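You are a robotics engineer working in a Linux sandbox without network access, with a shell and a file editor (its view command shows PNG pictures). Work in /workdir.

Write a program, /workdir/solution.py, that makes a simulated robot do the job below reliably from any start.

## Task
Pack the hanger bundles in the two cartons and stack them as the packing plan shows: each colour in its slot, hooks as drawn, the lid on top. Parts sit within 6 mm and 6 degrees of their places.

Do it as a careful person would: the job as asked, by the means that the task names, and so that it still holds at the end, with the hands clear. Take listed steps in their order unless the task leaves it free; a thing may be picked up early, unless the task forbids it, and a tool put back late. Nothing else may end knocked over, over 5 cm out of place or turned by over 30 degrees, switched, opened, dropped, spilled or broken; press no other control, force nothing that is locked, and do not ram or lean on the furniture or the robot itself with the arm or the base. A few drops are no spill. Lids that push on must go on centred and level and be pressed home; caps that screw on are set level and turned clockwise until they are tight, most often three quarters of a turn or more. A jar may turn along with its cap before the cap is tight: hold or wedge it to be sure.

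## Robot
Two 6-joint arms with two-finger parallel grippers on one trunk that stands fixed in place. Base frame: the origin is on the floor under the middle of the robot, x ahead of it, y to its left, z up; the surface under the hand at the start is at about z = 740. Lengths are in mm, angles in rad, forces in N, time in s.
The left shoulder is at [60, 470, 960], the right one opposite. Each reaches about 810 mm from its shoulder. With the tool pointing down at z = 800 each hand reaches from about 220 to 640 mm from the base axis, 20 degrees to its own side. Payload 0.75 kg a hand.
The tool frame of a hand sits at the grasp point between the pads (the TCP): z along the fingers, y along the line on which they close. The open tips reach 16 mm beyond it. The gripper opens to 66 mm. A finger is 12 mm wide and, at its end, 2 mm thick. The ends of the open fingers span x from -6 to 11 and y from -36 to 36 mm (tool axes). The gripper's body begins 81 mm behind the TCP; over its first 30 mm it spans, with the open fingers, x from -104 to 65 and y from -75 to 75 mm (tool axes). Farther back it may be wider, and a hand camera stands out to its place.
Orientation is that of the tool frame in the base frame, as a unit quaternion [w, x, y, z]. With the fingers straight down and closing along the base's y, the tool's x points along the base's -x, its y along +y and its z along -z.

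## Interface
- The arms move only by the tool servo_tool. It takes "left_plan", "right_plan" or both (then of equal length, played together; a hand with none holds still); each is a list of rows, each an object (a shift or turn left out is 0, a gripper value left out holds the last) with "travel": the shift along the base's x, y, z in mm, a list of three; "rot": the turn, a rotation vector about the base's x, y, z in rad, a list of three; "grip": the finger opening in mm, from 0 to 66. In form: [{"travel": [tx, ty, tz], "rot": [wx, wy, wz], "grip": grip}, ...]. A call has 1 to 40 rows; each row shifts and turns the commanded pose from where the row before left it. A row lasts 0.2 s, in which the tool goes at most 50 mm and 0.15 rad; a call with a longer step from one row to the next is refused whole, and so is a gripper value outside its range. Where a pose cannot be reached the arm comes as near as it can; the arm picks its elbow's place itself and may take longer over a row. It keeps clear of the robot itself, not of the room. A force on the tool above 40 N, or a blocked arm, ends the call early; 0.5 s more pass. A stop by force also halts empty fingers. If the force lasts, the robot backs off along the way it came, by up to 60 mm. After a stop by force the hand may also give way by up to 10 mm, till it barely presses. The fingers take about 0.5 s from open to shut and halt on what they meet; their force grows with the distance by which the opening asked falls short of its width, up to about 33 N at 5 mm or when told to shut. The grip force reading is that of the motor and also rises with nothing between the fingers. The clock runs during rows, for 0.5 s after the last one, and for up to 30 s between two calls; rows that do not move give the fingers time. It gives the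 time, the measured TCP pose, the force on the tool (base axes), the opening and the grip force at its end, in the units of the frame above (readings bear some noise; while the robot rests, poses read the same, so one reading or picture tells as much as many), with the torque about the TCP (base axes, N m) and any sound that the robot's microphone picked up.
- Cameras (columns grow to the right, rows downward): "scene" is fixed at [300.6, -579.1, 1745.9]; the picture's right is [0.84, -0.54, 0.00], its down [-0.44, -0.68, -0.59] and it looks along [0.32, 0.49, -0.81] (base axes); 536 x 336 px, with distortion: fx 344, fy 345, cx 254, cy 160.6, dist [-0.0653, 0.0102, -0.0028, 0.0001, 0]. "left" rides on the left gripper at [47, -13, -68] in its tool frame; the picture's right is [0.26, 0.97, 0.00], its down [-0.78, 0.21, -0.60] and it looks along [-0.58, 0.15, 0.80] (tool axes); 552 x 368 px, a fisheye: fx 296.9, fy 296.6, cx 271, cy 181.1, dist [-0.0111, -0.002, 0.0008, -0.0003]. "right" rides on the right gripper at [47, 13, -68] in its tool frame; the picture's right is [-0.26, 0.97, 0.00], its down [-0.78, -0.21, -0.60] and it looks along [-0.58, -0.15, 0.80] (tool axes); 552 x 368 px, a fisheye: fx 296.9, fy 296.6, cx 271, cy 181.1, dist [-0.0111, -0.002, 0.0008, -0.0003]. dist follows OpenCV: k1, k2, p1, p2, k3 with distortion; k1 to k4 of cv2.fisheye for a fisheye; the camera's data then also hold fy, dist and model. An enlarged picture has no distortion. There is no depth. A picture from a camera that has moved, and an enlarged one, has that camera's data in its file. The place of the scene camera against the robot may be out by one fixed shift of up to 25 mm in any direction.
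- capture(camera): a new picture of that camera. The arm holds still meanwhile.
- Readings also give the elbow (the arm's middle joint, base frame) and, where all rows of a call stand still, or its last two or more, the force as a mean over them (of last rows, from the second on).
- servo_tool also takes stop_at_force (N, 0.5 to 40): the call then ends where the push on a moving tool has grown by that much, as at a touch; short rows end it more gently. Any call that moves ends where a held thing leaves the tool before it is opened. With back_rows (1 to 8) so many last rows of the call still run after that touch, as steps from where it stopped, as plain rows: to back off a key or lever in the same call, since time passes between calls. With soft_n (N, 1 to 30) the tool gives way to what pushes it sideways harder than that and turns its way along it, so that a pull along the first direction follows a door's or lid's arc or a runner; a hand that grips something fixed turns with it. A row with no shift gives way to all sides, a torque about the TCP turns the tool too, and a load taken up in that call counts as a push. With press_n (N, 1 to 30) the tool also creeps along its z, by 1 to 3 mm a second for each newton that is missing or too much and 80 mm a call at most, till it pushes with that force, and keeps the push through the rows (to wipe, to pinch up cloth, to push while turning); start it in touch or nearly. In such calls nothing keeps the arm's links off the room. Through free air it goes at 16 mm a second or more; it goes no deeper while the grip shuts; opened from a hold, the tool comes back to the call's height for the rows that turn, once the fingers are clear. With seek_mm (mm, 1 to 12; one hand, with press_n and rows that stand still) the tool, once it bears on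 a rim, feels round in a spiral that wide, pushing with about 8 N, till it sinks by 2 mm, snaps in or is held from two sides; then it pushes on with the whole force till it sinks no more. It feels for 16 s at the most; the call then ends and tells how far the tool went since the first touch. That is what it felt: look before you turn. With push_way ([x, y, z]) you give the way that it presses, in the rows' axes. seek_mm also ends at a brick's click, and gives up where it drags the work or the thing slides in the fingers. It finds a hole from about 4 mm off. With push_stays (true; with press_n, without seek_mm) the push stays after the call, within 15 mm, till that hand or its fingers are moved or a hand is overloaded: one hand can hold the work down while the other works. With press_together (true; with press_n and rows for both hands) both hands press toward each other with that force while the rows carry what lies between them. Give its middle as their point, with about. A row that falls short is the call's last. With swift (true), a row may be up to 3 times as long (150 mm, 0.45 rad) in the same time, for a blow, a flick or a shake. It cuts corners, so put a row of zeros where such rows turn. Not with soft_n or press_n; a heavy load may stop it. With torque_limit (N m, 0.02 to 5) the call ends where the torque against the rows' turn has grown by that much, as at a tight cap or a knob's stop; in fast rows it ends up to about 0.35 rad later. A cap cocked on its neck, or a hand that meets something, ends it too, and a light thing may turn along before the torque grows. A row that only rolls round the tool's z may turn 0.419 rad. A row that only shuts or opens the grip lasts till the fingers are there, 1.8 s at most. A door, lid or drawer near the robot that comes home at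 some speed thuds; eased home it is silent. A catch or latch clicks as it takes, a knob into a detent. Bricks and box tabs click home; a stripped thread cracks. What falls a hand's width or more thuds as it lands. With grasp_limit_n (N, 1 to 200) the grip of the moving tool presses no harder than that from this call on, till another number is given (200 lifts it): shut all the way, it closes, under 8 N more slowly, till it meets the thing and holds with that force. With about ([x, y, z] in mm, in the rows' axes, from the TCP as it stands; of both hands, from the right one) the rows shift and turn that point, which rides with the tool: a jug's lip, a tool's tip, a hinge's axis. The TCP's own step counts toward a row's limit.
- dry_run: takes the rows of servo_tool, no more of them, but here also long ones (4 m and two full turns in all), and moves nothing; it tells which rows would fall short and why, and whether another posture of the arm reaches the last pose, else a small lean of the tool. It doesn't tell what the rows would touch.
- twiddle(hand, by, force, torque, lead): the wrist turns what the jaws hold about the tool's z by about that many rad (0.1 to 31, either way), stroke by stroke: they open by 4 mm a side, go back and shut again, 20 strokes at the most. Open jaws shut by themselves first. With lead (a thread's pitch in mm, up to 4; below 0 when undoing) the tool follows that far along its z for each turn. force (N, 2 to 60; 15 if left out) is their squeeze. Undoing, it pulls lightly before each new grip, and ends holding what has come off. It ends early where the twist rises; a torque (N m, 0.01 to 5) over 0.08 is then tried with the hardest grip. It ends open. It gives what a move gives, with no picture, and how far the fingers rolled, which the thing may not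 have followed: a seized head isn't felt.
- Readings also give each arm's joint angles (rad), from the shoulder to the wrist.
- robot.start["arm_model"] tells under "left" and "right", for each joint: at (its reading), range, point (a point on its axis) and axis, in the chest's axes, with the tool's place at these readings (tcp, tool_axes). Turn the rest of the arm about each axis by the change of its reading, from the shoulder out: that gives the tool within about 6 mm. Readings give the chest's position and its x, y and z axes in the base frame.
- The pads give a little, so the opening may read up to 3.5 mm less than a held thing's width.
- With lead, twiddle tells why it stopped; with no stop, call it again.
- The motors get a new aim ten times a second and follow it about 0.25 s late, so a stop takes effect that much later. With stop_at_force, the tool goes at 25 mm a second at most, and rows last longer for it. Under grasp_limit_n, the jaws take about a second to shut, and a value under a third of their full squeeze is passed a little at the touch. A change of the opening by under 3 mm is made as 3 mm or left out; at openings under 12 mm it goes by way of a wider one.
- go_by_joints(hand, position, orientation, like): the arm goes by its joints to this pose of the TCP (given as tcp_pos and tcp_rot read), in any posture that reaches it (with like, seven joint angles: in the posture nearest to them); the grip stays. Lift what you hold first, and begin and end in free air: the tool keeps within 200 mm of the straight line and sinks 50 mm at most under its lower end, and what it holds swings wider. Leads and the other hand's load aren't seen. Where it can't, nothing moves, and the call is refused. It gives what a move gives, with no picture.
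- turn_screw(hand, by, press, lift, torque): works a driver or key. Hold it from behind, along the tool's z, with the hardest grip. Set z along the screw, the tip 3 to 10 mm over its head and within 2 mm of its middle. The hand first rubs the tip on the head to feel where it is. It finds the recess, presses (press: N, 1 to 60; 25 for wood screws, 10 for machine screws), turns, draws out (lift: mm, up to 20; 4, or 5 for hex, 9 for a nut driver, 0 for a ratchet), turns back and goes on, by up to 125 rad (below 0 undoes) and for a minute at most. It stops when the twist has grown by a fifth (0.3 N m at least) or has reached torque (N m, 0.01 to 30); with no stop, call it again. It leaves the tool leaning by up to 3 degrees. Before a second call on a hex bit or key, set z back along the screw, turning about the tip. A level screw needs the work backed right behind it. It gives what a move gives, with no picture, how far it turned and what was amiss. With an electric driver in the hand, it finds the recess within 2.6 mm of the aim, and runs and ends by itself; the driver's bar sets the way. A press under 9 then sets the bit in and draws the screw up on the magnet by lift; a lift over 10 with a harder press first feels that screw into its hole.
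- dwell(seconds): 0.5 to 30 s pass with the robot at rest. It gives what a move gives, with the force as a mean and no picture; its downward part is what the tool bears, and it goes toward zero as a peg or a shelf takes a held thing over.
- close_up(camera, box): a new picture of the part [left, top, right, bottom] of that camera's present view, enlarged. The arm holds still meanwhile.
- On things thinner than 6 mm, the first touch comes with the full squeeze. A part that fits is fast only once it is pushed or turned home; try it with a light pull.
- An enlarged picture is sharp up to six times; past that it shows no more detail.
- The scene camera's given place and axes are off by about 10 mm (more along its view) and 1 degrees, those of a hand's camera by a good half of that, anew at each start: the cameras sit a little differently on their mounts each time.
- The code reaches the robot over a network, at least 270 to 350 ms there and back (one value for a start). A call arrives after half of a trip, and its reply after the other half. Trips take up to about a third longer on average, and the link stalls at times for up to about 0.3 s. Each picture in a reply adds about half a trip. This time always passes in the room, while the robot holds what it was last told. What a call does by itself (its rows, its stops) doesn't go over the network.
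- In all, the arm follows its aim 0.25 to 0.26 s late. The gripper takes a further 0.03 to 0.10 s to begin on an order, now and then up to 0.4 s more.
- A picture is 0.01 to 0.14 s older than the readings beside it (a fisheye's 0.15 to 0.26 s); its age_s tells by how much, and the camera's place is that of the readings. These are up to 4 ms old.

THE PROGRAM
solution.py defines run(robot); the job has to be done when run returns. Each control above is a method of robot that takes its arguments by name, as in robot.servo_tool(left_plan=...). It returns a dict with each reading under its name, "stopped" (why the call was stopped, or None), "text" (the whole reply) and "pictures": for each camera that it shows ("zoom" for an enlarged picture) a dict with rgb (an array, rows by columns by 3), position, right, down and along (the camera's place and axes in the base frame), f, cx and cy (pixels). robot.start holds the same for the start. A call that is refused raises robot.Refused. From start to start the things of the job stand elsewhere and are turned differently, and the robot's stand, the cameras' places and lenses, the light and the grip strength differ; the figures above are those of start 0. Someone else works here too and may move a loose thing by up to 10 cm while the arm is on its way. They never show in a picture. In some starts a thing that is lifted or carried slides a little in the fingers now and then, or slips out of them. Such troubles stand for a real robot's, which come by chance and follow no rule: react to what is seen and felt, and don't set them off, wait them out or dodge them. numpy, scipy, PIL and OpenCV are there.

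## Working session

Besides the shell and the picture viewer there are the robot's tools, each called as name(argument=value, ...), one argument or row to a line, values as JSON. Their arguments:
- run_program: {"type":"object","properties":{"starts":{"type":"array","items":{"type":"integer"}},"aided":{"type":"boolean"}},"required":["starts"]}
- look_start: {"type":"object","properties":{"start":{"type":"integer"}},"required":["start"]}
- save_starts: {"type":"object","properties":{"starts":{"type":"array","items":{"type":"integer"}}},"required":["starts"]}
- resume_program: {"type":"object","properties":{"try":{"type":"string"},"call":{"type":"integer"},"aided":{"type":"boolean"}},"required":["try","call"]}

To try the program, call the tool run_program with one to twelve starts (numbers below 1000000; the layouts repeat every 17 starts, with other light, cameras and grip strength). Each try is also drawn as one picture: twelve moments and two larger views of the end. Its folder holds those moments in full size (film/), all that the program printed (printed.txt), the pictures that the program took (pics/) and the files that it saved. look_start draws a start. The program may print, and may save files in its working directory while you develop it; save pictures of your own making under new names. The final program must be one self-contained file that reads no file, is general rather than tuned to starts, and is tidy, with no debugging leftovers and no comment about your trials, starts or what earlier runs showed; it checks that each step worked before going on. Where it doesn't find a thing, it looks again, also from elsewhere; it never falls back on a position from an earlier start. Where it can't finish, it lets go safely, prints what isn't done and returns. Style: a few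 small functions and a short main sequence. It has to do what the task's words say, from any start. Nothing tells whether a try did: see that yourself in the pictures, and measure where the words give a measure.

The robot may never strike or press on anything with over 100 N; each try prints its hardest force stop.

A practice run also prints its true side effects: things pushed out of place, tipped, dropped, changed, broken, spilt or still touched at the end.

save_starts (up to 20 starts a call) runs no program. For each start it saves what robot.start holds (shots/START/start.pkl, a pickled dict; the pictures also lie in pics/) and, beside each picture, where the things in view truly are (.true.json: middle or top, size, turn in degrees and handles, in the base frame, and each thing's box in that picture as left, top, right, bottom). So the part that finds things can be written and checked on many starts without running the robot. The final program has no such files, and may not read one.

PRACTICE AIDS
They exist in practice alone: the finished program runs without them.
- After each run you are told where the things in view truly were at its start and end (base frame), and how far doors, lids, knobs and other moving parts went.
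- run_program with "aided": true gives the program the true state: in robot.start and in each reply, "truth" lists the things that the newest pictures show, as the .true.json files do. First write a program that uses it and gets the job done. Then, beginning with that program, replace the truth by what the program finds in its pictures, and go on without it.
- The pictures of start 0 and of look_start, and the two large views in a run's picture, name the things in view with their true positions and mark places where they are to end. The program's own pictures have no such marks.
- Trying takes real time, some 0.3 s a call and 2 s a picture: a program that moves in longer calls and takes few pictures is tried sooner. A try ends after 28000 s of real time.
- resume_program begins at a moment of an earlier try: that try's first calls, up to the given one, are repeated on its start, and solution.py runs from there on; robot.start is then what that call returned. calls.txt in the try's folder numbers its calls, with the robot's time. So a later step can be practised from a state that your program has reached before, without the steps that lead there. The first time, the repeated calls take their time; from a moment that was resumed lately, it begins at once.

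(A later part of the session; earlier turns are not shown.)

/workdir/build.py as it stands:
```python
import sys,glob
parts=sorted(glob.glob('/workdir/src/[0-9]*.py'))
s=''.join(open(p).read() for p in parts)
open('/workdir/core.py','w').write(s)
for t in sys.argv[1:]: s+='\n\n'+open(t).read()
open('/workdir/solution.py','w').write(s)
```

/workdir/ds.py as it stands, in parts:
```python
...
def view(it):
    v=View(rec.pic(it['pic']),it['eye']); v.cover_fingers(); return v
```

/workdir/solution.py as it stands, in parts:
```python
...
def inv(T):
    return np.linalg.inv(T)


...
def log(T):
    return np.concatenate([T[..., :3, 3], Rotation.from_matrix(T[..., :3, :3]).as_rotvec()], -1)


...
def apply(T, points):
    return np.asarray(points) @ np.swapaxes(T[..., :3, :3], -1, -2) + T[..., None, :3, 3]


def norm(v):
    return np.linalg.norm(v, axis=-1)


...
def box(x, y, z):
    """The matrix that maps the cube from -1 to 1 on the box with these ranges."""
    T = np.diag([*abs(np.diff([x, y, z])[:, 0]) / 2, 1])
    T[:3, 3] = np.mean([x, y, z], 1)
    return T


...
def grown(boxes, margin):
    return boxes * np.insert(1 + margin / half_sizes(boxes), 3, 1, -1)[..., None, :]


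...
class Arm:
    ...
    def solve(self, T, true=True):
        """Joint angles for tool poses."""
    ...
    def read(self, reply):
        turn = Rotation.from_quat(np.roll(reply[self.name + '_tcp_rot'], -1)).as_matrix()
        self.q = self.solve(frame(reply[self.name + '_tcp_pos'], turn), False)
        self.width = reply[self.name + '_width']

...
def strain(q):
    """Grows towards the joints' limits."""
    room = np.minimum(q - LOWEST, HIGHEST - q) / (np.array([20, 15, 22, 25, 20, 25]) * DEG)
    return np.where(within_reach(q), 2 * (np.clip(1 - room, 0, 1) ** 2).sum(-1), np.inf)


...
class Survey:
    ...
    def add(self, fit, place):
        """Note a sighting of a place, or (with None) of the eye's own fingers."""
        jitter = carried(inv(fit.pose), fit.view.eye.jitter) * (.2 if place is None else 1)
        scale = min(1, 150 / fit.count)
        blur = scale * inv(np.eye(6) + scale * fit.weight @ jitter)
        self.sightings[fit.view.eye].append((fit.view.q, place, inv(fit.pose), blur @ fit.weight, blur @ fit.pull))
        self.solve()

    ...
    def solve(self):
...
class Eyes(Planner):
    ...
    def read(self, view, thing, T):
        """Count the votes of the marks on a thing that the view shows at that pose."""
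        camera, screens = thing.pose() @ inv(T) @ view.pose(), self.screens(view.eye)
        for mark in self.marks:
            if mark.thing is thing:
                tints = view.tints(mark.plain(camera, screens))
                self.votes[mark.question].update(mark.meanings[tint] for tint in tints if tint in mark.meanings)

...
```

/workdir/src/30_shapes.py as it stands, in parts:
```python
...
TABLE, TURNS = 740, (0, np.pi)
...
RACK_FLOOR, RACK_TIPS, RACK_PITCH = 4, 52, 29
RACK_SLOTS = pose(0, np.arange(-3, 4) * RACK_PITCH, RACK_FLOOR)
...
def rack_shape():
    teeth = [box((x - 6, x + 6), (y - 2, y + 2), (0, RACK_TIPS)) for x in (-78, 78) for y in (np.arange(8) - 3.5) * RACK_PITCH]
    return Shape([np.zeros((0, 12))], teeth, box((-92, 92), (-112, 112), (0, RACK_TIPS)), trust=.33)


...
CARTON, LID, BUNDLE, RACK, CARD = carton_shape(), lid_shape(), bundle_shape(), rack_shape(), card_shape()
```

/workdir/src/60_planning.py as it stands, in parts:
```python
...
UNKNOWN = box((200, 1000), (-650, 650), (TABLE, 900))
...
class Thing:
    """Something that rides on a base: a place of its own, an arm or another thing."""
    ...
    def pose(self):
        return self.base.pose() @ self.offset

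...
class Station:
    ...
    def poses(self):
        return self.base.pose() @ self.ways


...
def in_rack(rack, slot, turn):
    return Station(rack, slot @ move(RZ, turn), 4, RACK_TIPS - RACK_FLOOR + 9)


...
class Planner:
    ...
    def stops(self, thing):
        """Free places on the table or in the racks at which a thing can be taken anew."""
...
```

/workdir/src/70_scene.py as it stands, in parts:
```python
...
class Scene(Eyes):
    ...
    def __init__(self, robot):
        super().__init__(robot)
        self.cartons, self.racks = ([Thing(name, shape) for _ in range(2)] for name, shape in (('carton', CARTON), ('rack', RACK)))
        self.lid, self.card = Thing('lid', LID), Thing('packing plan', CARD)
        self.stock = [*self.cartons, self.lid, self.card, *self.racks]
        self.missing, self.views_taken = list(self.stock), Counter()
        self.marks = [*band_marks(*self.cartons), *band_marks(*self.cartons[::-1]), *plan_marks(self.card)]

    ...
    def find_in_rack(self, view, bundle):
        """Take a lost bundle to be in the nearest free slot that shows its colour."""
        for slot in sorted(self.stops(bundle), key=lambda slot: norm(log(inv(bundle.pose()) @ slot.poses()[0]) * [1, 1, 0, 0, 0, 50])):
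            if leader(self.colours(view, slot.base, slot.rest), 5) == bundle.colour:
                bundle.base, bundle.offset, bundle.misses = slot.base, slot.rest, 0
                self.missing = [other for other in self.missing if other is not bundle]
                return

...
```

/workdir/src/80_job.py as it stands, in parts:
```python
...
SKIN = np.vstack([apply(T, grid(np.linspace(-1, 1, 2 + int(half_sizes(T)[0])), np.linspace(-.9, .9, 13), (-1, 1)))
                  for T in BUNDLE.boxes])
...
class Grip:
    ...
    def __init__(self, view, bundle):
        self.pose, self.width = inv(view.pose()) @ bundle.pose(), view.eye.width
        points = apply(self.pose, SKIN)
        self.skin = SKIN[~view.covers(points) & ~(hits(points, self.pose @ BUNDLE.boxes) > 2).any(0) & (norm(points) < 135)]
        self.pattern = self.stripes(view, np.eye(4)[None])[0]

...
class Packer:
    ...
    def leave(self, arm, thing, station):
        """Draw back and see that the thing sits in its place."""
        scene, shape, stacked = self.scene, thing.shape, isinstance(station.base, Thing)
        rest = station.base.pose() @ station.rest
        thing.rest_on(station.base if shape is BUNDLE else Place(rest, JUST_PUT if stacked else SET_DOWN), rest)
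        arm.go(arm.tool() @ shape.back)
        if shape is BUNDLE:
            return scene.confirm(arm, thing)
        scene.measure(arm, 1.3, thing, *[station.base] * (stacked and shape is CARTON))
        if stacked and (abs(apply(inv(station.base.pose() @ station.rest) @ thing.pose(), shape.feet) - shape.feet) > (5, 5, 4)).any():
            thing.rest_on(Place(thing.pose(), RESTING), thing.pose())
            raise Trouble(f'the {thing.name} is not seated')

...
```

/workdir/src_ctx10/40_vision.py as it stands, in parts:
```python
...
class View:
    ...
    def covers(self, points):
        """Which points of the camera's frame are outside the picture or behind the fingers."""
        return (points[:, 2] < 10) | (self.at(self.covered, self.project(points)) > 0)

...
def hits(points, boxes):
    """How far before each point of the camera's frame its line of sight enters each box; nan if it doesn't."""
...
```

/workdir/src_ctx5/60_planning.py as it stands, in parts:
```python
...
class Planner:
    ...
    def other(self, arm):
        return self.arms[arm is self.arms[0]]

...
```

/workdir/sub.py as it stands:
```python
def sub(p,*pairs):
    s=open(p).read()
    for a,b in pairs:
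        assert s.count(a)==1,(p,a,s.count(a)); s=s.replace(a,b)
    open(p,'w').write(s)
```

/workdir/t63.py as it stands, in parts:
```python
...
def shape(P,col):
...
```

```bash
cd /workdir && cp -r src src_ctx11 && cat src/10_geometry.py src/50_survey.py src/55_finding.py
```

```text
"""Pack the hanger bundles into two cartons, stack the cartons and put the lid on."""
from collections import Counter, defaultdict
from contextlib import suppress
from itertools import islice

import cv2
import numpy as np
from scipy.sparse.csgraph import dijkstra
from scipy.spatial.transform import Rotation

# ------------------------------------------------------------------ geometry

X, Y, Z, RX, RY, RZ = range(6)
DEG = np.pi / 180
RANDOM = np.random.default_rng(0)


class Trouble(Exception):
    """A step that could not be done."""


def move(axis, value):
    """Shift along or turn about one axis, as 4x4 matrices."""
    value = np.asarray(value, float)
    T = np.zeros(value.shape + (4, 4)) + np.eye(4)
    if axis < RX:
        T[..., axis, 3] = value
    else:
        i, j = (axis + 1) % 3, (axis + 2) % 3
        T[..., i, i] = T[..., j, j] = np.cos(value)
        T[..., j, i], T[..., i, j] = np.sin(value), -np.sin(value)
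    return T


def pose(x=0, y=0, z=0, yaw=0):
    return move(X, x) @ move(Y, y) @ move(Z, z) @ move(RZ, yaw)


def frame(position, axes):
    T = np.eye(4)
    T[:3, :3], T[:3, 3] = Rotation.from_matrix(axes).as_matrix(), position
    return T


def inv(T):
    return np.linalg.inv(T)


def exp(twist):
    """Pose of a shift and a rotation vector."""
    twist = np.asarray(twist, float)
    T = np.zeros(twist.shape[:-1] + (4, 4)) + np.eye(4)
    T[..., :3, :3] = Rotation.from_rotvec(twist[..., 3:]).as_matrix()
    T[..., :3, 3] = twist[..., :3]
    return T


def log(T):
    return np.concatenate([T[..., :3, 3], Rotation.from_matrix(T[..., :3, :3]).as_rotvec()], -1)


def adjoint(T):
    """Carries twists from a frame into its parent."""
    A = np.zeros(T.shape[:-2] + (6, 6))
    A[..., :3, :3] = A[..., 3:, 3:] = T[..., :3, :3]
    A[..., :3, 3:] = np.cross(T[..., :3, 3:], T[..., :3, :3], axis=-2)
    return A


def carried(T, cov):
    """The covariance of a twist, carried from a frame into its parent."""
    return adjoint(T) @ cov @ np.swapaxes(adjoint(T), -1, -2)


def apply(T, points):
    return np.asarray(points) @ np.swapaxes(T[..., :3, :3], -1, -2) + T[..., None, :3, 3]


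def norm(v):
    return np.linalg.norm(v, axis=-1)


def wrap(angle):
    return (angle + np.pi) % (2 * np.pi) - np.pi


def yaw_of(T):
    return np.arctan2(T[..., 1, 0], T[..., 0, 0])


def spread(x, y, z, rx, ry, rz):
    """Covariance of a twist from standard deviations in mm and degrees."""
    return np.diag(np.array([x, y, z, rx * DEG, ry * DEG, rz * DEG]) ** 2)


def between(A, B, step=12):
    """Poses on the straight way from A to B."""
    shift, turn = B[:3, 3] - A[:3, 3], log(inv(A) @ B)[3:]
    share = np.linspace(0, 1, 2 + int(max(norm(shift), 250 * norm(turn)) / step))[:, None]
    T = A @ exp(np.c_[0 * share * shift, share * turn])
    T[:, :3, 3] += share * shift
    return T


def raised(T, height):
    return move(Z, height) @ T


def grid(xs, ys, zs):
    return np.stack(np.meshgrid(xs, ys, zs), -1).reshape(-1, 3)


def box(x, y, z):
    """The matrix that maps the cube from -1 to 1 on the box with these ranges."""
    T = np.diag([*abs(np.diff([x, y, z])[:, 0]) / 2, 1])
    T[:3, 3] = np.mean([x, y, z], 1)
    return T


def half_sizes(boxes):
    return np.linalg.norm(boxes[..., :3, :3], axis=-2)


def grown(boxes, margin):
    return boxes * np.insert(1 + margin / half_sizes(boxes), 3, 1, -1)[..., None, :]


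def surface(boxes, step):
    """A grid of points on the faces of boxes."""
    points = []
    for T in boxes:
        grid = np.stack(np.meshgrid(*[np.linspace(-1, 1, 2 + int(2 * h / step)) for h in half_sizes(T)]), -1)
        points.append(apply(T, grid[abs(grid).max(-1) == 1]))
    return np.vstack(points)


def gaps(points, boxes):
    """How far points lie outside the nearest of the boxes."""
    flat = np.vstack([points.reshape(-1, 3).T, np.ones(points.size // 3)]).astype(np.float32)
    halves = half_sizes(boxes)[..., None].astype(np.float32)
    least = np.full(flat.shape[1], np.inf, np.float32)
    for rows, half in zip(inv(boxes)[:, :3].astype(np.float32) * halves, halves):
        least = np.minimum(least, (abs(rows @ flat) - half).max(0))
    return least.reshape(points.shape[:-1])


# ------------------------------------------------- calibration and placement

class SceneCamera:
    name, q, jitter = 'scene', np.zeros(6), spread(.4, .4, 2.5, .01, .01, .03)

    def __init__(self, picture):
        self.stated, self.error = stated_pose(picture), np.zeros(6)
        self.doubt = np.linalg.inv(spread(18, 18, 22, 1.2, 1.2, 1.2))

    def camera(self, q):
        T = np.broadcast_to(self.stated @ exp(self.error), np.shape(q)[:-1] + (4, 4))
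        return T, adjoint(T)


class Place:
    """Where a thing stands between two disturbances."""

    def __init__(self, T, cov):
        self.first, self.doubt, self.error = T, np.linalg.inv(cov), np.zeros(6)

    def pose(self):
        return self.first @ exp(self.error)

    def again(self, cov):
        """A new place about here, as high and as level as this one was first taken to be."""
        return Place(self.first @ exp(self.error * [1, 1, 0, 0, 0, 1]), cov)


class Survey:
    """Finds the errors of arms and cameras and the places of things from all sightings together."""

    def __init__(self, eyes):
        self.sightings = {eye: [] for eye in eyes}
        self.solve()

    def expect(self, view, place):
        """Pose of a place in a view's frame, and its covariance."""
        camera, twists = view.eye.camera(view.q)
        T = place.pose()
        moves, span = -adjoint(inv(T)) @ twists, self.spans[view.eye]
        if place in self.spans:
            moves, span = np.c_[moves, np.eye(6)], np.r_[span, self.spans[place]]
        cov = moves @ self.cov[np.ix_(span, span)] @ moves.T
        cov += carried(inv(T) @ camera, view.eye.jitter) + (0 if place in self.spans else inv(place.doubt))
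        return inv(camera) @ T, cov

    def add(self, fit, place):
        """Note a sighting of a place, or (with None) of the eye's own fingers."""
        jitter = carried(inv(fit.pose), fit.view.eye.jitter) * (.2 if place is None else 1)
        scale = min(1, 150 / fit.count)
        blur = scale * inv(np.eye(6) + scale * fit.weight @ jitter)
        self.sightings[fit.view.eye].append((fit.view.q, place, inv(fit.pose), blur @ fit.weight, blur @ fit.pull))
        self.solve()

    def vagueness(self, place, points):
        """The largest standard deviation of points at a place, given the calibration."""
        span = self.spans.get(place)
        covs = carried(pose(*-points.T), inv(place.doubt if span is None else self.weight[np.ix_(span, span)]))
        return np.linalg.eigvalsh(covs[:, :3, :3]).max() ** .5

    def forget(self, place):
        for sightings in self.sightings.values():
            sightings[:] = [sighting for sighting in sightings if sighting[1] is not place]

    def solve(self):
        places = (sighting[1] for sightings in self.sightings.values() for sighting in sightings if sighting[1])
        unknowns = list(dict.fromkeys([*self.sightings, *places]))
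        ends = np.cumsum([len(unknown.error) for unknown in unknowns])
        self.spans = {unknown: np.arange(end - len(unknown.error), end) for unknown, end in zip(unknowns, ends)}
        for _ in range(2):
            H, g = np.zeros((ends[-1], ends[-1])), np.zeros(ends[-1])
            for unknown, span in self.spans.items():
                H[np.ix_(span, span)], g[span] = unknown.doubt, unknown.doubt @ unknown.error
            for eye in self.sightings:
                if self.sightings[eye]:
                    self.gather(eye, H, g)
            self.weight, self.cov = H, inv(H)
            for unknown, span in self.spans.items():
                unknown.error = unknown.error - self.cov[span] @ g

    def gather(self, eye, H, g):
        q, places, back, weights, pulls = zip(*self.sightings[eye])
        cameras, twists = eye.camera(np.array(q))
        T = np.array([place.pose() if place else camera @ inv(eye.mount()) for place, camera in zip(places, cameras)])
        misses, slopes = log(np.array(back) @ inv(cameras) @ T), -adjoint(inv(T)) @ twists
        for place, miss, moves, weight, pull in zip(places, misses, slopes, weights, pulls):
            if place:
                moves, span = np.c_[moves, np.eye(6)], np.r_[self.spans[eye], self.spans[place]]
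            else:
                moves, span = moves[:, 15:], self.spans[eye][15:]
            trust = 1 / (1 + miss @ weight @ miss / 30)
            H[np.ix_(span, span)] += trust * moves.T @ weight @ moves
            g[span] += trust * moves.T @ (weight @ miss - pull)


def sight_fingers(survey, view):
    """Find where the camera sits on its hand."""
    arm, span = view.eye, survey.spans[view.eye][15:]
    cov = carried(arm.mount(), survey.cov[np.ix_(span, span)] + .2 * arm.jitter)
    fit = Fit(view, fingers_shape(arm.width), inv(arm.mount()), cov)
    if fit.share > .6:
        survey.add(fit, None)


# ------------------------------------------------------------------- finding

CELL, BORDER = 5, 56
GROUND = np.moveaxis(np.mgrid[-30:1330:CELL, -930:930:CELL], 0, -1)
YAWS = np.arange(36) * np.pi / 36
CREST = np.array([(s * x, 0, z) for s in (-1, 1) for x, z in [(8, 125), (17, 118), *((x, 73.5 - .39 * x) for x in range(30, 125, 13))]])


class Search:
    """Tries shapes at every yaw and place on the table in one view."""

    def __init__(self, view):
        self.view, self.layers = view, {}
        self.picture = cv2.GaussianBlur(view.channels, (0, 0), .8)
        self.picture[view.covered > 0] = np.nan

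    def shifted(self, cell, channel):
        """What the view shows at that many cells from each place."""
        x, y, level = cell
        if level not in self.layers:
            points = np.dstack([GROUND, np.full(GROUND.shape[:2], TABLE + level * CELL)])
            pixels = self.view.project(apply(inv(self.view.pose()), points))
            self.layers[level] = np.moveaxis(self.view.at(self.picture, pixels), 2, 0).copy()
        return self.layers[level][channel, BORDER + x:x - BORDER, BORDER + y:y - BORDER]

    def scores(self, pairs, channels, full, yaws=YAWS):
        """How much higher the view is at the first point of each pair than at the second."""
        cells = np.round(apply(pose(yaw=yaws)[:, None], pairs) / CELL).astype(int)
        return np.array([sum(np.nan_to_num(np.clip(self.shifted(a, c) - self.shifted(b, c), -full, full), copy=False)
                             for (a, b), c in zip(turned, channels)) for turned in cells]) / (full * len(pairs))

    def places(self, shape, height):
        """The likeliest poses of a carton, the lid or the card that high over the table."""
        edges, yaws = shape.placed(pose(z=height)).edges[::len(shape.edges) // 80], YAWS - np.pi * (shape is CARD)
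        ways = edges[:, 6:9] / norm(edges[:, 6:9])[:, None]
        pairs = edges[:, None, :3] + [[4], [-7]] * ways[:, None]
        return (raised(T, height) for T in peaks(self.scores(pairs, edges[:, 9].astype(int), .15, yaws), yaws, .15))

    def racks(self):
        """The likeliest poses of a row of seven bundles."""
        pairs = [(p, p + (0, aside, 0)) for p in CREST for aside in (-20, 20)]
        pairs += [((s * 118, 0, 24), (s * x, 0, 11)) for s in (-1, 1) for x in (140, 145, 150, 155)]
        pairs = np.add(pairs, (0, 0, RACK_FLOOR))
        single = np.max([self.scores(pairs, [c] * len(pairs), .25) for c in COLOURS.values()], 0)
        slots = np.round(apply(pose(yaw=YAWS), RACK_SLOTS[:, :3, 3])[..., :2] / CELL).astype(int)
        rows = [sum(np.roll(layer, -cell, (0, 1)) for cell in cells) / 7 for layer, cells in zip(single, slots)]
        return peaks(np.array(rows), YAWS, .4)


def peaks(scores, yaws, least):
    """The best poses that lie well apart."""
    for _ in range(8):
        k, i, j = np.unravel_index(scores.argmax(), scores.shape)
        if scores[k, i, j] < least:
            return
        yield pose(*GROUND[BORDER + i, BORDER + j], TABLE, yaws[k])
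        scores[np.arange(k - 3, k + 4) % len(yaws), max(i - 4, 0):i + 5, max(j - 4, 0):j + 5] = -1
```

```bash
cd /workdir && cat src/60_planning.py
```

```text
# ------------------------------------------------------------------ planning

FIXED = [box((-400, 1300), (-1200, 1200), (0, TABLE)), box((-400, 185), (-650, 650), (0, 835)),
         box((-400, -40), (-150, 150), (0, 1600)), box((-40, 135), (400, 540), (0, 1010)),
         box((-40, 135), (-540, -400), (0, 1010))]
UNKNOWN = box((200, 1000), (-650, 650), (TABLE, 900))
BODY_POINTS = surface(FOREARM, 45), surface(HAND, 28), surface(FINGERS, 28)
JOINT_MM = np.array([450, 450, 350, 130, 190, 110])
MARGIN, STEP_COST = 15, 3
DROP = 38  # a bundle this far over its seat is between the teeth, with the fingers above its neighbours
OVER_HOOK = 143  # the fingertips shut this far over a seat miss a bundle that sits in it
SET_DOWN = spread(3, 3, .6, .15, .15, 1.5)


class Thing:
    """Something that rides on a base: a place of its own, an arm or another thing."""

    def __init__(self, name, shape, base=None, offset=np.eye(4), colour=None):
        self.name, self.shape, self.base, self.offset, self.colour, self.misses = name, shape, base, offset, colour, 0

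    def pose(self):
        return self.base.pose() @ self.offset

    def centre(self):
        return (self.pose() @ self.shape.hull[0])[:3, 3]

    def model(self, T=np.eye(4)):
        return self.shape.placed(T, COLOURS.get(self.colour, LIGHT))

    def rest_on(self, base, T):
        self.base, self.offset = base, inv(base.pose()) @ T

    def rides(self, *others):
        return self in others or isinstance(self.base, Thing) and self.base.rides(*others)


class Station:
    """Where a thing rests on a base, how far above that it is let go and is just clear, and where it comes in."""

    def __init__(self, base, rest=np.eye(4), drop=0, hover=12, aside=0):
        self.base, self.rest, self.aside = base, rest, aside
        self.ways = raised(rest, [drop, hover, hover]) @ move(Y, [0, 0, aside])

    def poses(self):
        return self.base.pose() @ self.ways


def on_table(x, y, yaw):
    return Station(Place(pose(x, y, TABLE, yaw), SET_DOWN))


def on_carton(carton, height, yaw=0):
    return Station(carton, pose(z=height, yaw=yaw), -1, CARTON_HIGH - height + 5)


def in_carton(carton, slot, entry):
    rest = pose(0, (3 - slot) * SLOT_PITCH, FLOOR)
    return Station(carton, rest, DROP, TOOTH_TIPS - FLOOR + 9, (slot - entry) * SLOT_PITCH)


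def in_rack(rack, slot, turn):
    return Station(rack, slot @ move(RZ, turn), 4, RACK_TIPS - RACK_FLOOR + 9)


def body_points(arm, q):
    """Points on the forearm, the hand and the fingers."""
    frames = arm.frames(q)
    return [apply(frames[..., link, :, :], points) for link, points in zip((9, 14, 14), BODY_POINTS)]


def reach_costs(arms, shape, ways, grasps):
    """Strain of each arm and grasp over the poses of stations."""
    tools = ways[..., None, :, :] @ grasps
    tools = np.concatenate([tools, tools[..., :1, :, :, :] @ shape.back], -4)
    return np.concatenate([strain(arm.solve(tools)).max(-2) for arm in arms], -1)


def route(arm, start, goal, obstacles, load=None, hold=np.eye(4), rounds=1):
    """Joint waypoints around the obstacles that keep a load upright, or None."""
    def clearance(q):
        points = body_points(arm, q) + ([apply(arm.tool(q) @ hold, load.points)] if load else [])
        return gaps(np.concatenate(points, -2), obstacles).min(-1)

    def allowed(q):
        near_ends = norm((q[:, None] - ends) * JOINT_MM) / 5 + end_gaps - 3
        level = (arm.tool(q) @ hold)[:, 2, 2] > (least_level if load else -2)
        return level & (clearance(q) > np.minimum(near_ends.min(1), MARGIN))

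    ends = np.array([start, goal])
    end_gaps, least_level = clearance(ends), min(.92, (arm.tool(start) @ hold)[2, 2] - .02)
    for width in (0,) + (50, 90, 140) * rounds:
        count = 3 * width
        T = arm.tool(start + np.clip(RANDOM.uniform(-.2, 1.2, (count, 1)), 0, 1) * (goal - start)) @ hold
        shift = RANDOM.normal([0, 0, width], width, (count, 3))
        T[:, :3, :3] = pose(yaw=RANDOM.normal(0, width / 150, count) + (yaw_of(T) if load else 0))[:, :3, :3] @ (
            np.eye(3) if load else T[:, :3, :3])
        T[:, :3, 3] += shift
        nodes = arm.solve(T @ inv(hold))
        nodes = nodes[within_reach(nodes)]
        path = shortest_way(np.vstack([ends, nodes[allowed(nodes)]]), allowed)
        if path is not None:
            return path


def shortest_way(nodes, allowed):
    """From node 0 to node 1 by straight joint moves, each checked only when it is wanted."""
    lengths, checked = norm((nodes[:, None] - nodes) * JOINT_MM) + 40, set()
    for _ in range(150):
        after = dijkstra(lengths, indices=1, return_predecessors=True)[1]
        if after[0] < 0:
            return None
        way = [0]
        while way[-1] != 1:
            i, j = way[-1], after[way[-1]]
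            if (i, j) not in checked and not allowed(np.linspace(nodes[i], nodes[j], int(lengths[i, j] / 16))).all():
                lengths[i, j] = lengths[j, i] = np.inf
                break
            checked.add((i, j))
            way.append(j)
        else:
            return nodes[way[1:]]


class Planner:
    """Chooses grasps, ways and places for the arms among the things."""

    def __init__(self, arms):
        self.arms, self.stock, self.missing, self.table = arms, [], [], None
        arms[0].other, arms[1].other = arms[::-1]

    @property
    def things(self):
        return [thing for thing in self.stock if not thing.rides(*self.missing)]

    def hulls(self, *without):
        """Boxes around the things, and around where the missing ones may be."""
        known = [thing.pose() @ thing.shape.hull for thing in self.things if not thing.rides(*without)]
        vague = [thing.pose() @ grown(thing.shape.hull[0], (100, 100, 0)) if thing.base else UNKNOWN for thing in self.missing]
        return np.vstack([FIXED, *known, np.reshape(vague, (-1, 4, 4))])

    def obstacles(self, arm, *without):
        return np.vstack([self.hulls(*without), arm.other.boxes()])

    def room(self, thing, spots):
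        """How clear of the others and how far inside the known table a thing would stand at (x, y, yaw)."""
        foot = surface(thing.shape.hull[:1] @ np.diag([1, 1, 1e-3, 1]), 48)
        foot = np.unique(foot[abs(apply(inv(thing.shape.hull[0]), foot)).max(1) > .99] * [1, 1, 0], axis=0)
        points = apply(pose(spots[:, 0], spots[:, 1], TABLE + 25, spots[:, 2]), foot)
        inside = np.minimum(points[..., :2] - self.table[0], self.table[1] - points[..., :2]).min((1, 2))
        return gaps(points, self.hulls(thing)).min(1), inside

    def stops(self, thing):
        """Free places on the table or in the racks at which a thing can be taken anew."""
        if thing.shape is BUNDLE:
            slots = [in_rack(rack, slot, turn) for rack in self.things if rack.shape is RACK for slot in RACK_SLOTS for turn in TURNS]
            taken = np.array([other.pose() @ BUNDLE.hull[0] for other in self.things if other.shape is BUNDLE and other is not thing])
            return [slot for slot in slots if gaps(apply(slot.poses()[0], BUNDLE.feet), taken).min() > 10]
        spots, best = RANDOM.uniform([*self.table[0], -np.pi], [*self.table[1], np.pi], (900, 3)), np.full(900, -np.inf)
        for step in np.geomspace(40, 3, 30):
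            tried = RANDOM.normal(spots, [step, step, step / 150])
            room = np.minimum(*(self.room(thing, tried) - np.c_[[MARGIN, -10]]))
            better = (room > best) & (best < 0)
            spots[better], best[better] = tried[better], room[better]
        x, y, z = thing.pose()[:3, 3]
        return [on_table(*spot) for spot in [*spots[best > 0][:250]] + [(x, y, yaw_of(thing.pose()))] * int(z < TABLE + 5)]

    def stack_spot(self, lower, upper, lid, tiers):
        """The (x, y, yaw) at which the stack is easiest to build."""
        spots = np.mgrid[self.table[0, 0] + 60:740:22, -450:450:15, -np.pi:np.pi:np.pi / 12].reshape(3, -1).T
        for step in (1, .4, .15):
            clear, inside = self.room(lower, spots)
            usable = (clear > 7) & (inside > -40)
            spots, costs = spots[usable], ((25 - clear) / 14) ** 2 + (np.minimum(inside, 0) / 22) ** 2
            costs = costs[usable] + sum(self.tier_costs(spots, NESTED * i, bundles) for i, bundles in enumerate(tiers))
            costs += self.top_costs(spots, CARTON_HIGH, upper) + self.top_costs(spots, NESTED + CARTON_HIGH, lid)
            if not np.isfinite(costs).any():
                raise Trouble('no place for the stack')
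            best = spots[np.argsort(costs)[:10]]
            spots = np.vstack([best, best.repeat(40, 0) + RANDOM.normal(0, step * np.array([12, 10, .1]), (400, 3))])
        return best[0]

    def tier_costs(self, spots, height, bundles):
        ways = pose(0, [[-3 * SLOT_PITCH], [3 * SLOT_PITCH]], [TOOTH_TIPS + 8, CARTON_HIGH + MARGIN + 3])
        tools = pose(spots[:, 0], spots[:, 1], TABLE + height, spots[:, 2])[:, None, None] @ ways
        costs = np.concatenate([strain(arm.solve(tools[..., None, :, :] @ BUNDLE.grasps)) for arm in self.arms], -1)
        put = np.maximum(costs[:, :, 0].max(1), costs[:, :, 1].min(1)) + np.tile(BUNDLE.effort, 2)
        ways = np.array([self.open_way(bundle, Station(bundle)).poses() for bundle in bundles])
        take, turned = (reach_costs(self.arms, BUNDLE, ways @ move(RZ, turn), BUNDLE.grasps) for turn in (0, np.pi))
        by_a_stop = STEP_COST + (put + np.minimum(take, turned).min(0)).min(1)
        return np.minimum((put + take[:, None]).min(2), by_a_stop).mean(0)

    def top_costs(self, spots, height, thing):
        """High where a thing would have to change hands on its way to the stack."""
        tools = pose(spots[:, 0], spots[:, 1], TABLE + height, spots[:, 2])[:, None] @ np.unique(thing.shape.squared, axis=0)
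        costs = [strain(arm.solve(tools)).min(1) + strain(arm.solve(thing.pose() @ thing.shape.grasps)).min() for arm in self.arms]
        return np.minimum(np.min(costs, 0), 2 * STEP_COST)

    def open_way(self, thing, station):
        """Raise a station's last pose until the thing is above all low things near it."""
        others = self.hulls(thing)
        others = others[others[:, 2, 3] + abs(others[:, 2, :3]).sum(1) < (station.base.pose() @ station.rest)[2, 3] + 145]
        for _ in range(40):
            T = station.poses()[2]
            if T[2, 3] > TABLE + 2 * MARGIN and gaps(apply(T, thing.shape.points), others).min() > MARGIN + 1:
                break
            station.ways[2] = raised(station.ways[2], 4)
        return station

    def fits(self, arm, thing, grasp, station):
        """Whether the arm has room to hold a thing at a station and to come and go."""
        ways = station.poses()
        q = arm.solve(np.vstack([ways @ grasp, [ways[0] @ grasp @ thing.shape.back]]))
        forearm, hand, fingers = body_points(arm, q)
        others = self.hulls(thing)
        return (abs(np.diff(q[[3, 0, 1, 2]], axis=0)).max() < 1.2
                and gaps(np.hstack([forearm, hand]), others).min() > 2
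                and gaps(hand[0], ways[0] @ thing.shape.hull).min() > 2
                and (thing.shape is BUNDLE or gaps(fingers, others).min() > 2))

    def first_move(self, thing, goals, stops):
        """The first arm and grasp, and all stations, of the moves that bring a thing to a goal; or None."""
        shape, stations = thing.shape, [self.open_way(thing, s) for s in (Station(thing), *goals, *stops)]
        holds = [(arm, grasp) for arm in self.arms for grasp in shape.grasps]
        ways = np.array([station.poses() for station in stations])
        costs = reach_costs(self.arms, shape, ways, shape.grasps)
        costs[1:] = np.maximum(costs[1:], reach_costs(self.arms, shape, ways[1:], shape.squared))
        detours = norm(ways[:, 0, :2, 3] - ways[0, 0, :2, 3]) / 800 + [abs(station.aside) / 80 for station in stations]
        costs, checked = costs + detours[:, None], set()
        while chain := cheapest_chain(costs, np.tile(shape.effort, 2) + STEP_COST, len(goals)):
            for s, g in chain:
                if (s, g) not in checked and not self.fits(holds[g][0], thing, holds[g][1], stations[s]):
                    costs[s, g] = np.inf
                    break
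                checked.add((s, g))
            else:
                s, g = chain[1]
                arm, grasp = holds[g]
                if route(arm, *arm.solve(ways[[0, s], 2] @ grasp), self.hulls(thing), shape, inv(grasp)) is not None:
                    return arm, grasp, [stations[0]] + [stations[s] for s, g in chain[1::2]]
                costs[0, g] = np.inf

    def next_move(self, thing, goals, stops):
        """A thing with its first move or, if it has none, a bundle that can clear a slot for it by changing racks."""
        if found := self.first_move(thing, goals, stops):
            return thing, *found
        for other in sorted(self.things, key=lambda other: norm(other.centre())):
            if other.shape is BUNDLE and other.base is thing.base and other is not thing:
                if found := self.first_move(other, [stop for stop in self.stops(other) if stop.base is not thing.base], []):
                    return other, *found
        raise Trouble(f'no way to move the {thing.name}')


def cheapest_chain(costs, effort, goals):
    """(station, grasp) at both ends of each move from station 0 to one of the goals that follow it."""
    to_go = np.full(len(costs), np.inf)
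    to_go[1:goals + 1] = 0
    for _ in range(4):
        holding = (costs + to_go[:, None]).min(0) + effort
        to_go = np.minimum(to_go, (costs + holding).min(1))
    chain, s = [], 0
    while 0 < to_go[s] < np.inf:
        g = np.argmin(costs[s] + holding)
        chain.append((s, g))
        s = np.argmin(costs[:, g] + to_go)
        chain.append((s, g))
    return chain
```

```bash
cd /workdir && export OMP_NUM_THREADS=1 && python3 build.py && awk 'length>125 {print FILENAME": "FNR": "length}' solution.py; python3 - <<'EOF'
import ast,re
s=open('/workdir/solution.py').read(); t=ast.parse(s)
names=set()
for n in ast.walk(t):
    if isinstance(n,(ast.FunctionDef,ast.ClassDef)): names.add(n.name)
for n in t.body:
    if isinstance(n,ast.Assign):
        for x in n.targets:
            for y in ast.walk(x):
                if isinstance(y,ast.Name): names.add(y.id)
    if isinstance(n,(ast.Import,ast.ImportFrom)):
        for a in n.names: names.add(a.asname or a.name)
for n in ast.walk(t):
    if isinstance(n,ast.Attribute) and isinstance(n.ctx,ast.Store): names.add(n.attr)
print([n for n in names if len(re.findall(r'\b'+n+r'\b',s))<2])
print(len(s.splitlines()), max(len(l) for l in s.splitlines()))
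EOF
grep -n '#' solution.py | grep -v -- '-----' | cut -c1-170 | sed 's/^\([0-9]*\):.*#/\1 #/'
```

```text
solution.py: 444: 127
solution.py: 618: 126
solution.py: 749: 136
solution.py: 940: 127
solution.py: 957: 134
solution.py: 958: 134
solution.py: 997: 131
solution.py: 1284: 131
solution.py: 1342: 126
solution.py: 1388: 135
solution.py: 1583: 135
[]
1698 136
156 # joint, link, place, kg
157 # rad per N mm
169 # of its camera from one move to the next
175 # of the 15 links and of the camera's mount
322 # picture channels
325 # in the channels BLUE, PINK and YELLOW
326 # heights over a carton's foot
331 # z, least x, most x, inner y, outer y of a shut finger
367 # the share of the edges that a view must show
418 # the handle may square up with the pads
812 # a bundle this far over its seat is between the teeth, with the fingers above its neighbours
813 # the fingertips shut this far over a seat miss a bundle that sits in it
1073 # where a hook's closed side joins its neck
1126 # gold mirrors the room
1140 # card looks golden and the table white
1145 # views in a row that must miss a thing before its place is given up
1224 # search more widely next time
1263 # a resting arm creeps
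1512 # before the lid hides it
```

```bash
cd /workdir && export OMP_NUM_THREADS=1 && cat > /tmp/ed.py <<'EOF'
from sub import sub
sub('src/30_shapes.py',
("""    teeth = [box((x - 6, x + 6), (y - 2, y + 2), (0, RACK_TIPS)) for x in (-78, 78) for y in (np.arange(8) - 3.5) * RACK_PITCH]
""","""    rows = (np.arange(8) - 3.5) * RACK_PITCH
    teeth = [box((x - 6, x + 6), (y - 2, y + 2), (0, RACK_TIPS)) for x in (-78, 78) for y in rows]
"""))
sub('src/40_vision.py',
("""        self.skin = SKIN[~view.covers(points) & ~(hits(points, self.pose @ BUNDLE.boxes) > 2).any(0) & (norm(points) < 135)]
""","""X""")) if False else None
sub('src/55_finding.py',
("""CREST = np.array([(s * x, 0, z) for s in (-1, 1) for x, z in [(8, 125), (17, 118), *((x, 73.5 - .39 * x) for x in range(30, 125, 13))]])
""","""CREST = np.array([(s * x, 0, z) for s in (-1, 1)  # points along the top of a bundle
                  for x, z in [(8, 125), (17, 118), *((x, 73.5 - .39 * x) for x in range(30, 125, 13))]])
"""))
sub('src/60_planning.py',
("""        vague = [thing.pose() @ grown(thing.shape.hull[0], (100, 100, 0)) if thing.base else UNKNOWN for thing in self.missing]
""","""        vague = [t.pose() @ grown(t.shape.hull[0], (100, 100, 0)) if t.base else UNKNOWN for t in self.missing]
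"""),
("""            slots = [in_rack(rack, slot, turn) for rack in self.things if rack.shape is RACK for slot in RACK_SLOTS for turn in TURNS]
            taken = np.array([other.pose() @ BUNDLE.hull[0] for other in self.things if other.shape is BUNDLE and other is not thing])
""","""            racks = [rack for rack in self.things if rack.shape is RACK]
            slots = [in_rack(rack, slot, turn) for rack in racks for slot in RACK_SLOTS for turn in TURNS]
            taken = np.array([t.pose() @ BUNDLE.hull[0] for t in self.things if t.shape is BUNDLE and t is not thing])
"""),
("""        costs = [strain(arm.solve(tools)).min(1) + strain(arm.solve(thing.pose() @ thing.shape.grasps)).min() for arm in self.arms]
""","""        takes = thing.pose() @ thing.shape.grasps
        costs = [strain(arm.solve(tools)).min(1) + strain(arm.solve(takes)).min() for arm in self.arms]
"""))
sub('src/70_scene.py',
("""        self.cartons, self.racks = ([Thing(name, shape) for _ in range(2)] for name, shape in (('carton', CARTON), ('rack', RACK)))
""","""        self.cartons, self.racks = [Thing('carton', CARTON) for _ in range(2)], [Thing('rack', RACK) for _ in range(2)]
"""),
("""        for slot in sorted(self.stops(bundle), key=lambda slot: norm(log(inv(bundle.pose()) @ slot.poses()[0]) * [1, 1, 0, 0, 0, 50])):
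""","""        back = inv(bundle.pose())
        for slot in sorted(self.stops(bundle), key=lambda slot: norm(log(back @ slot.poses()[0]) * [1, 1, 0, 0, 0, 50])):
"""))
sub('src/80_job.py',
("""        if stacked and (abs(apply(inv(station.base.pose() @ station.rest) @ thing.pose(), shape.feet) - shape.feet) > (5, 5, 4)).any():
""","""        off = apply(inv(station.base.pose() @ station.rest) @ thing.pose(), shape.feet) - shape.feet
        if stacked and (abs(off) > (5, 5, 4)).any():
"""))
EOF
PYTHONPATH=. python3 /tmp/ed.py; python3 build.py; awk 'length>125 {print FNR": "length}' solution.py; python3 -c "import solution"; cp solution.py final_a.py
```

```text
619: 126
1346: 126
```

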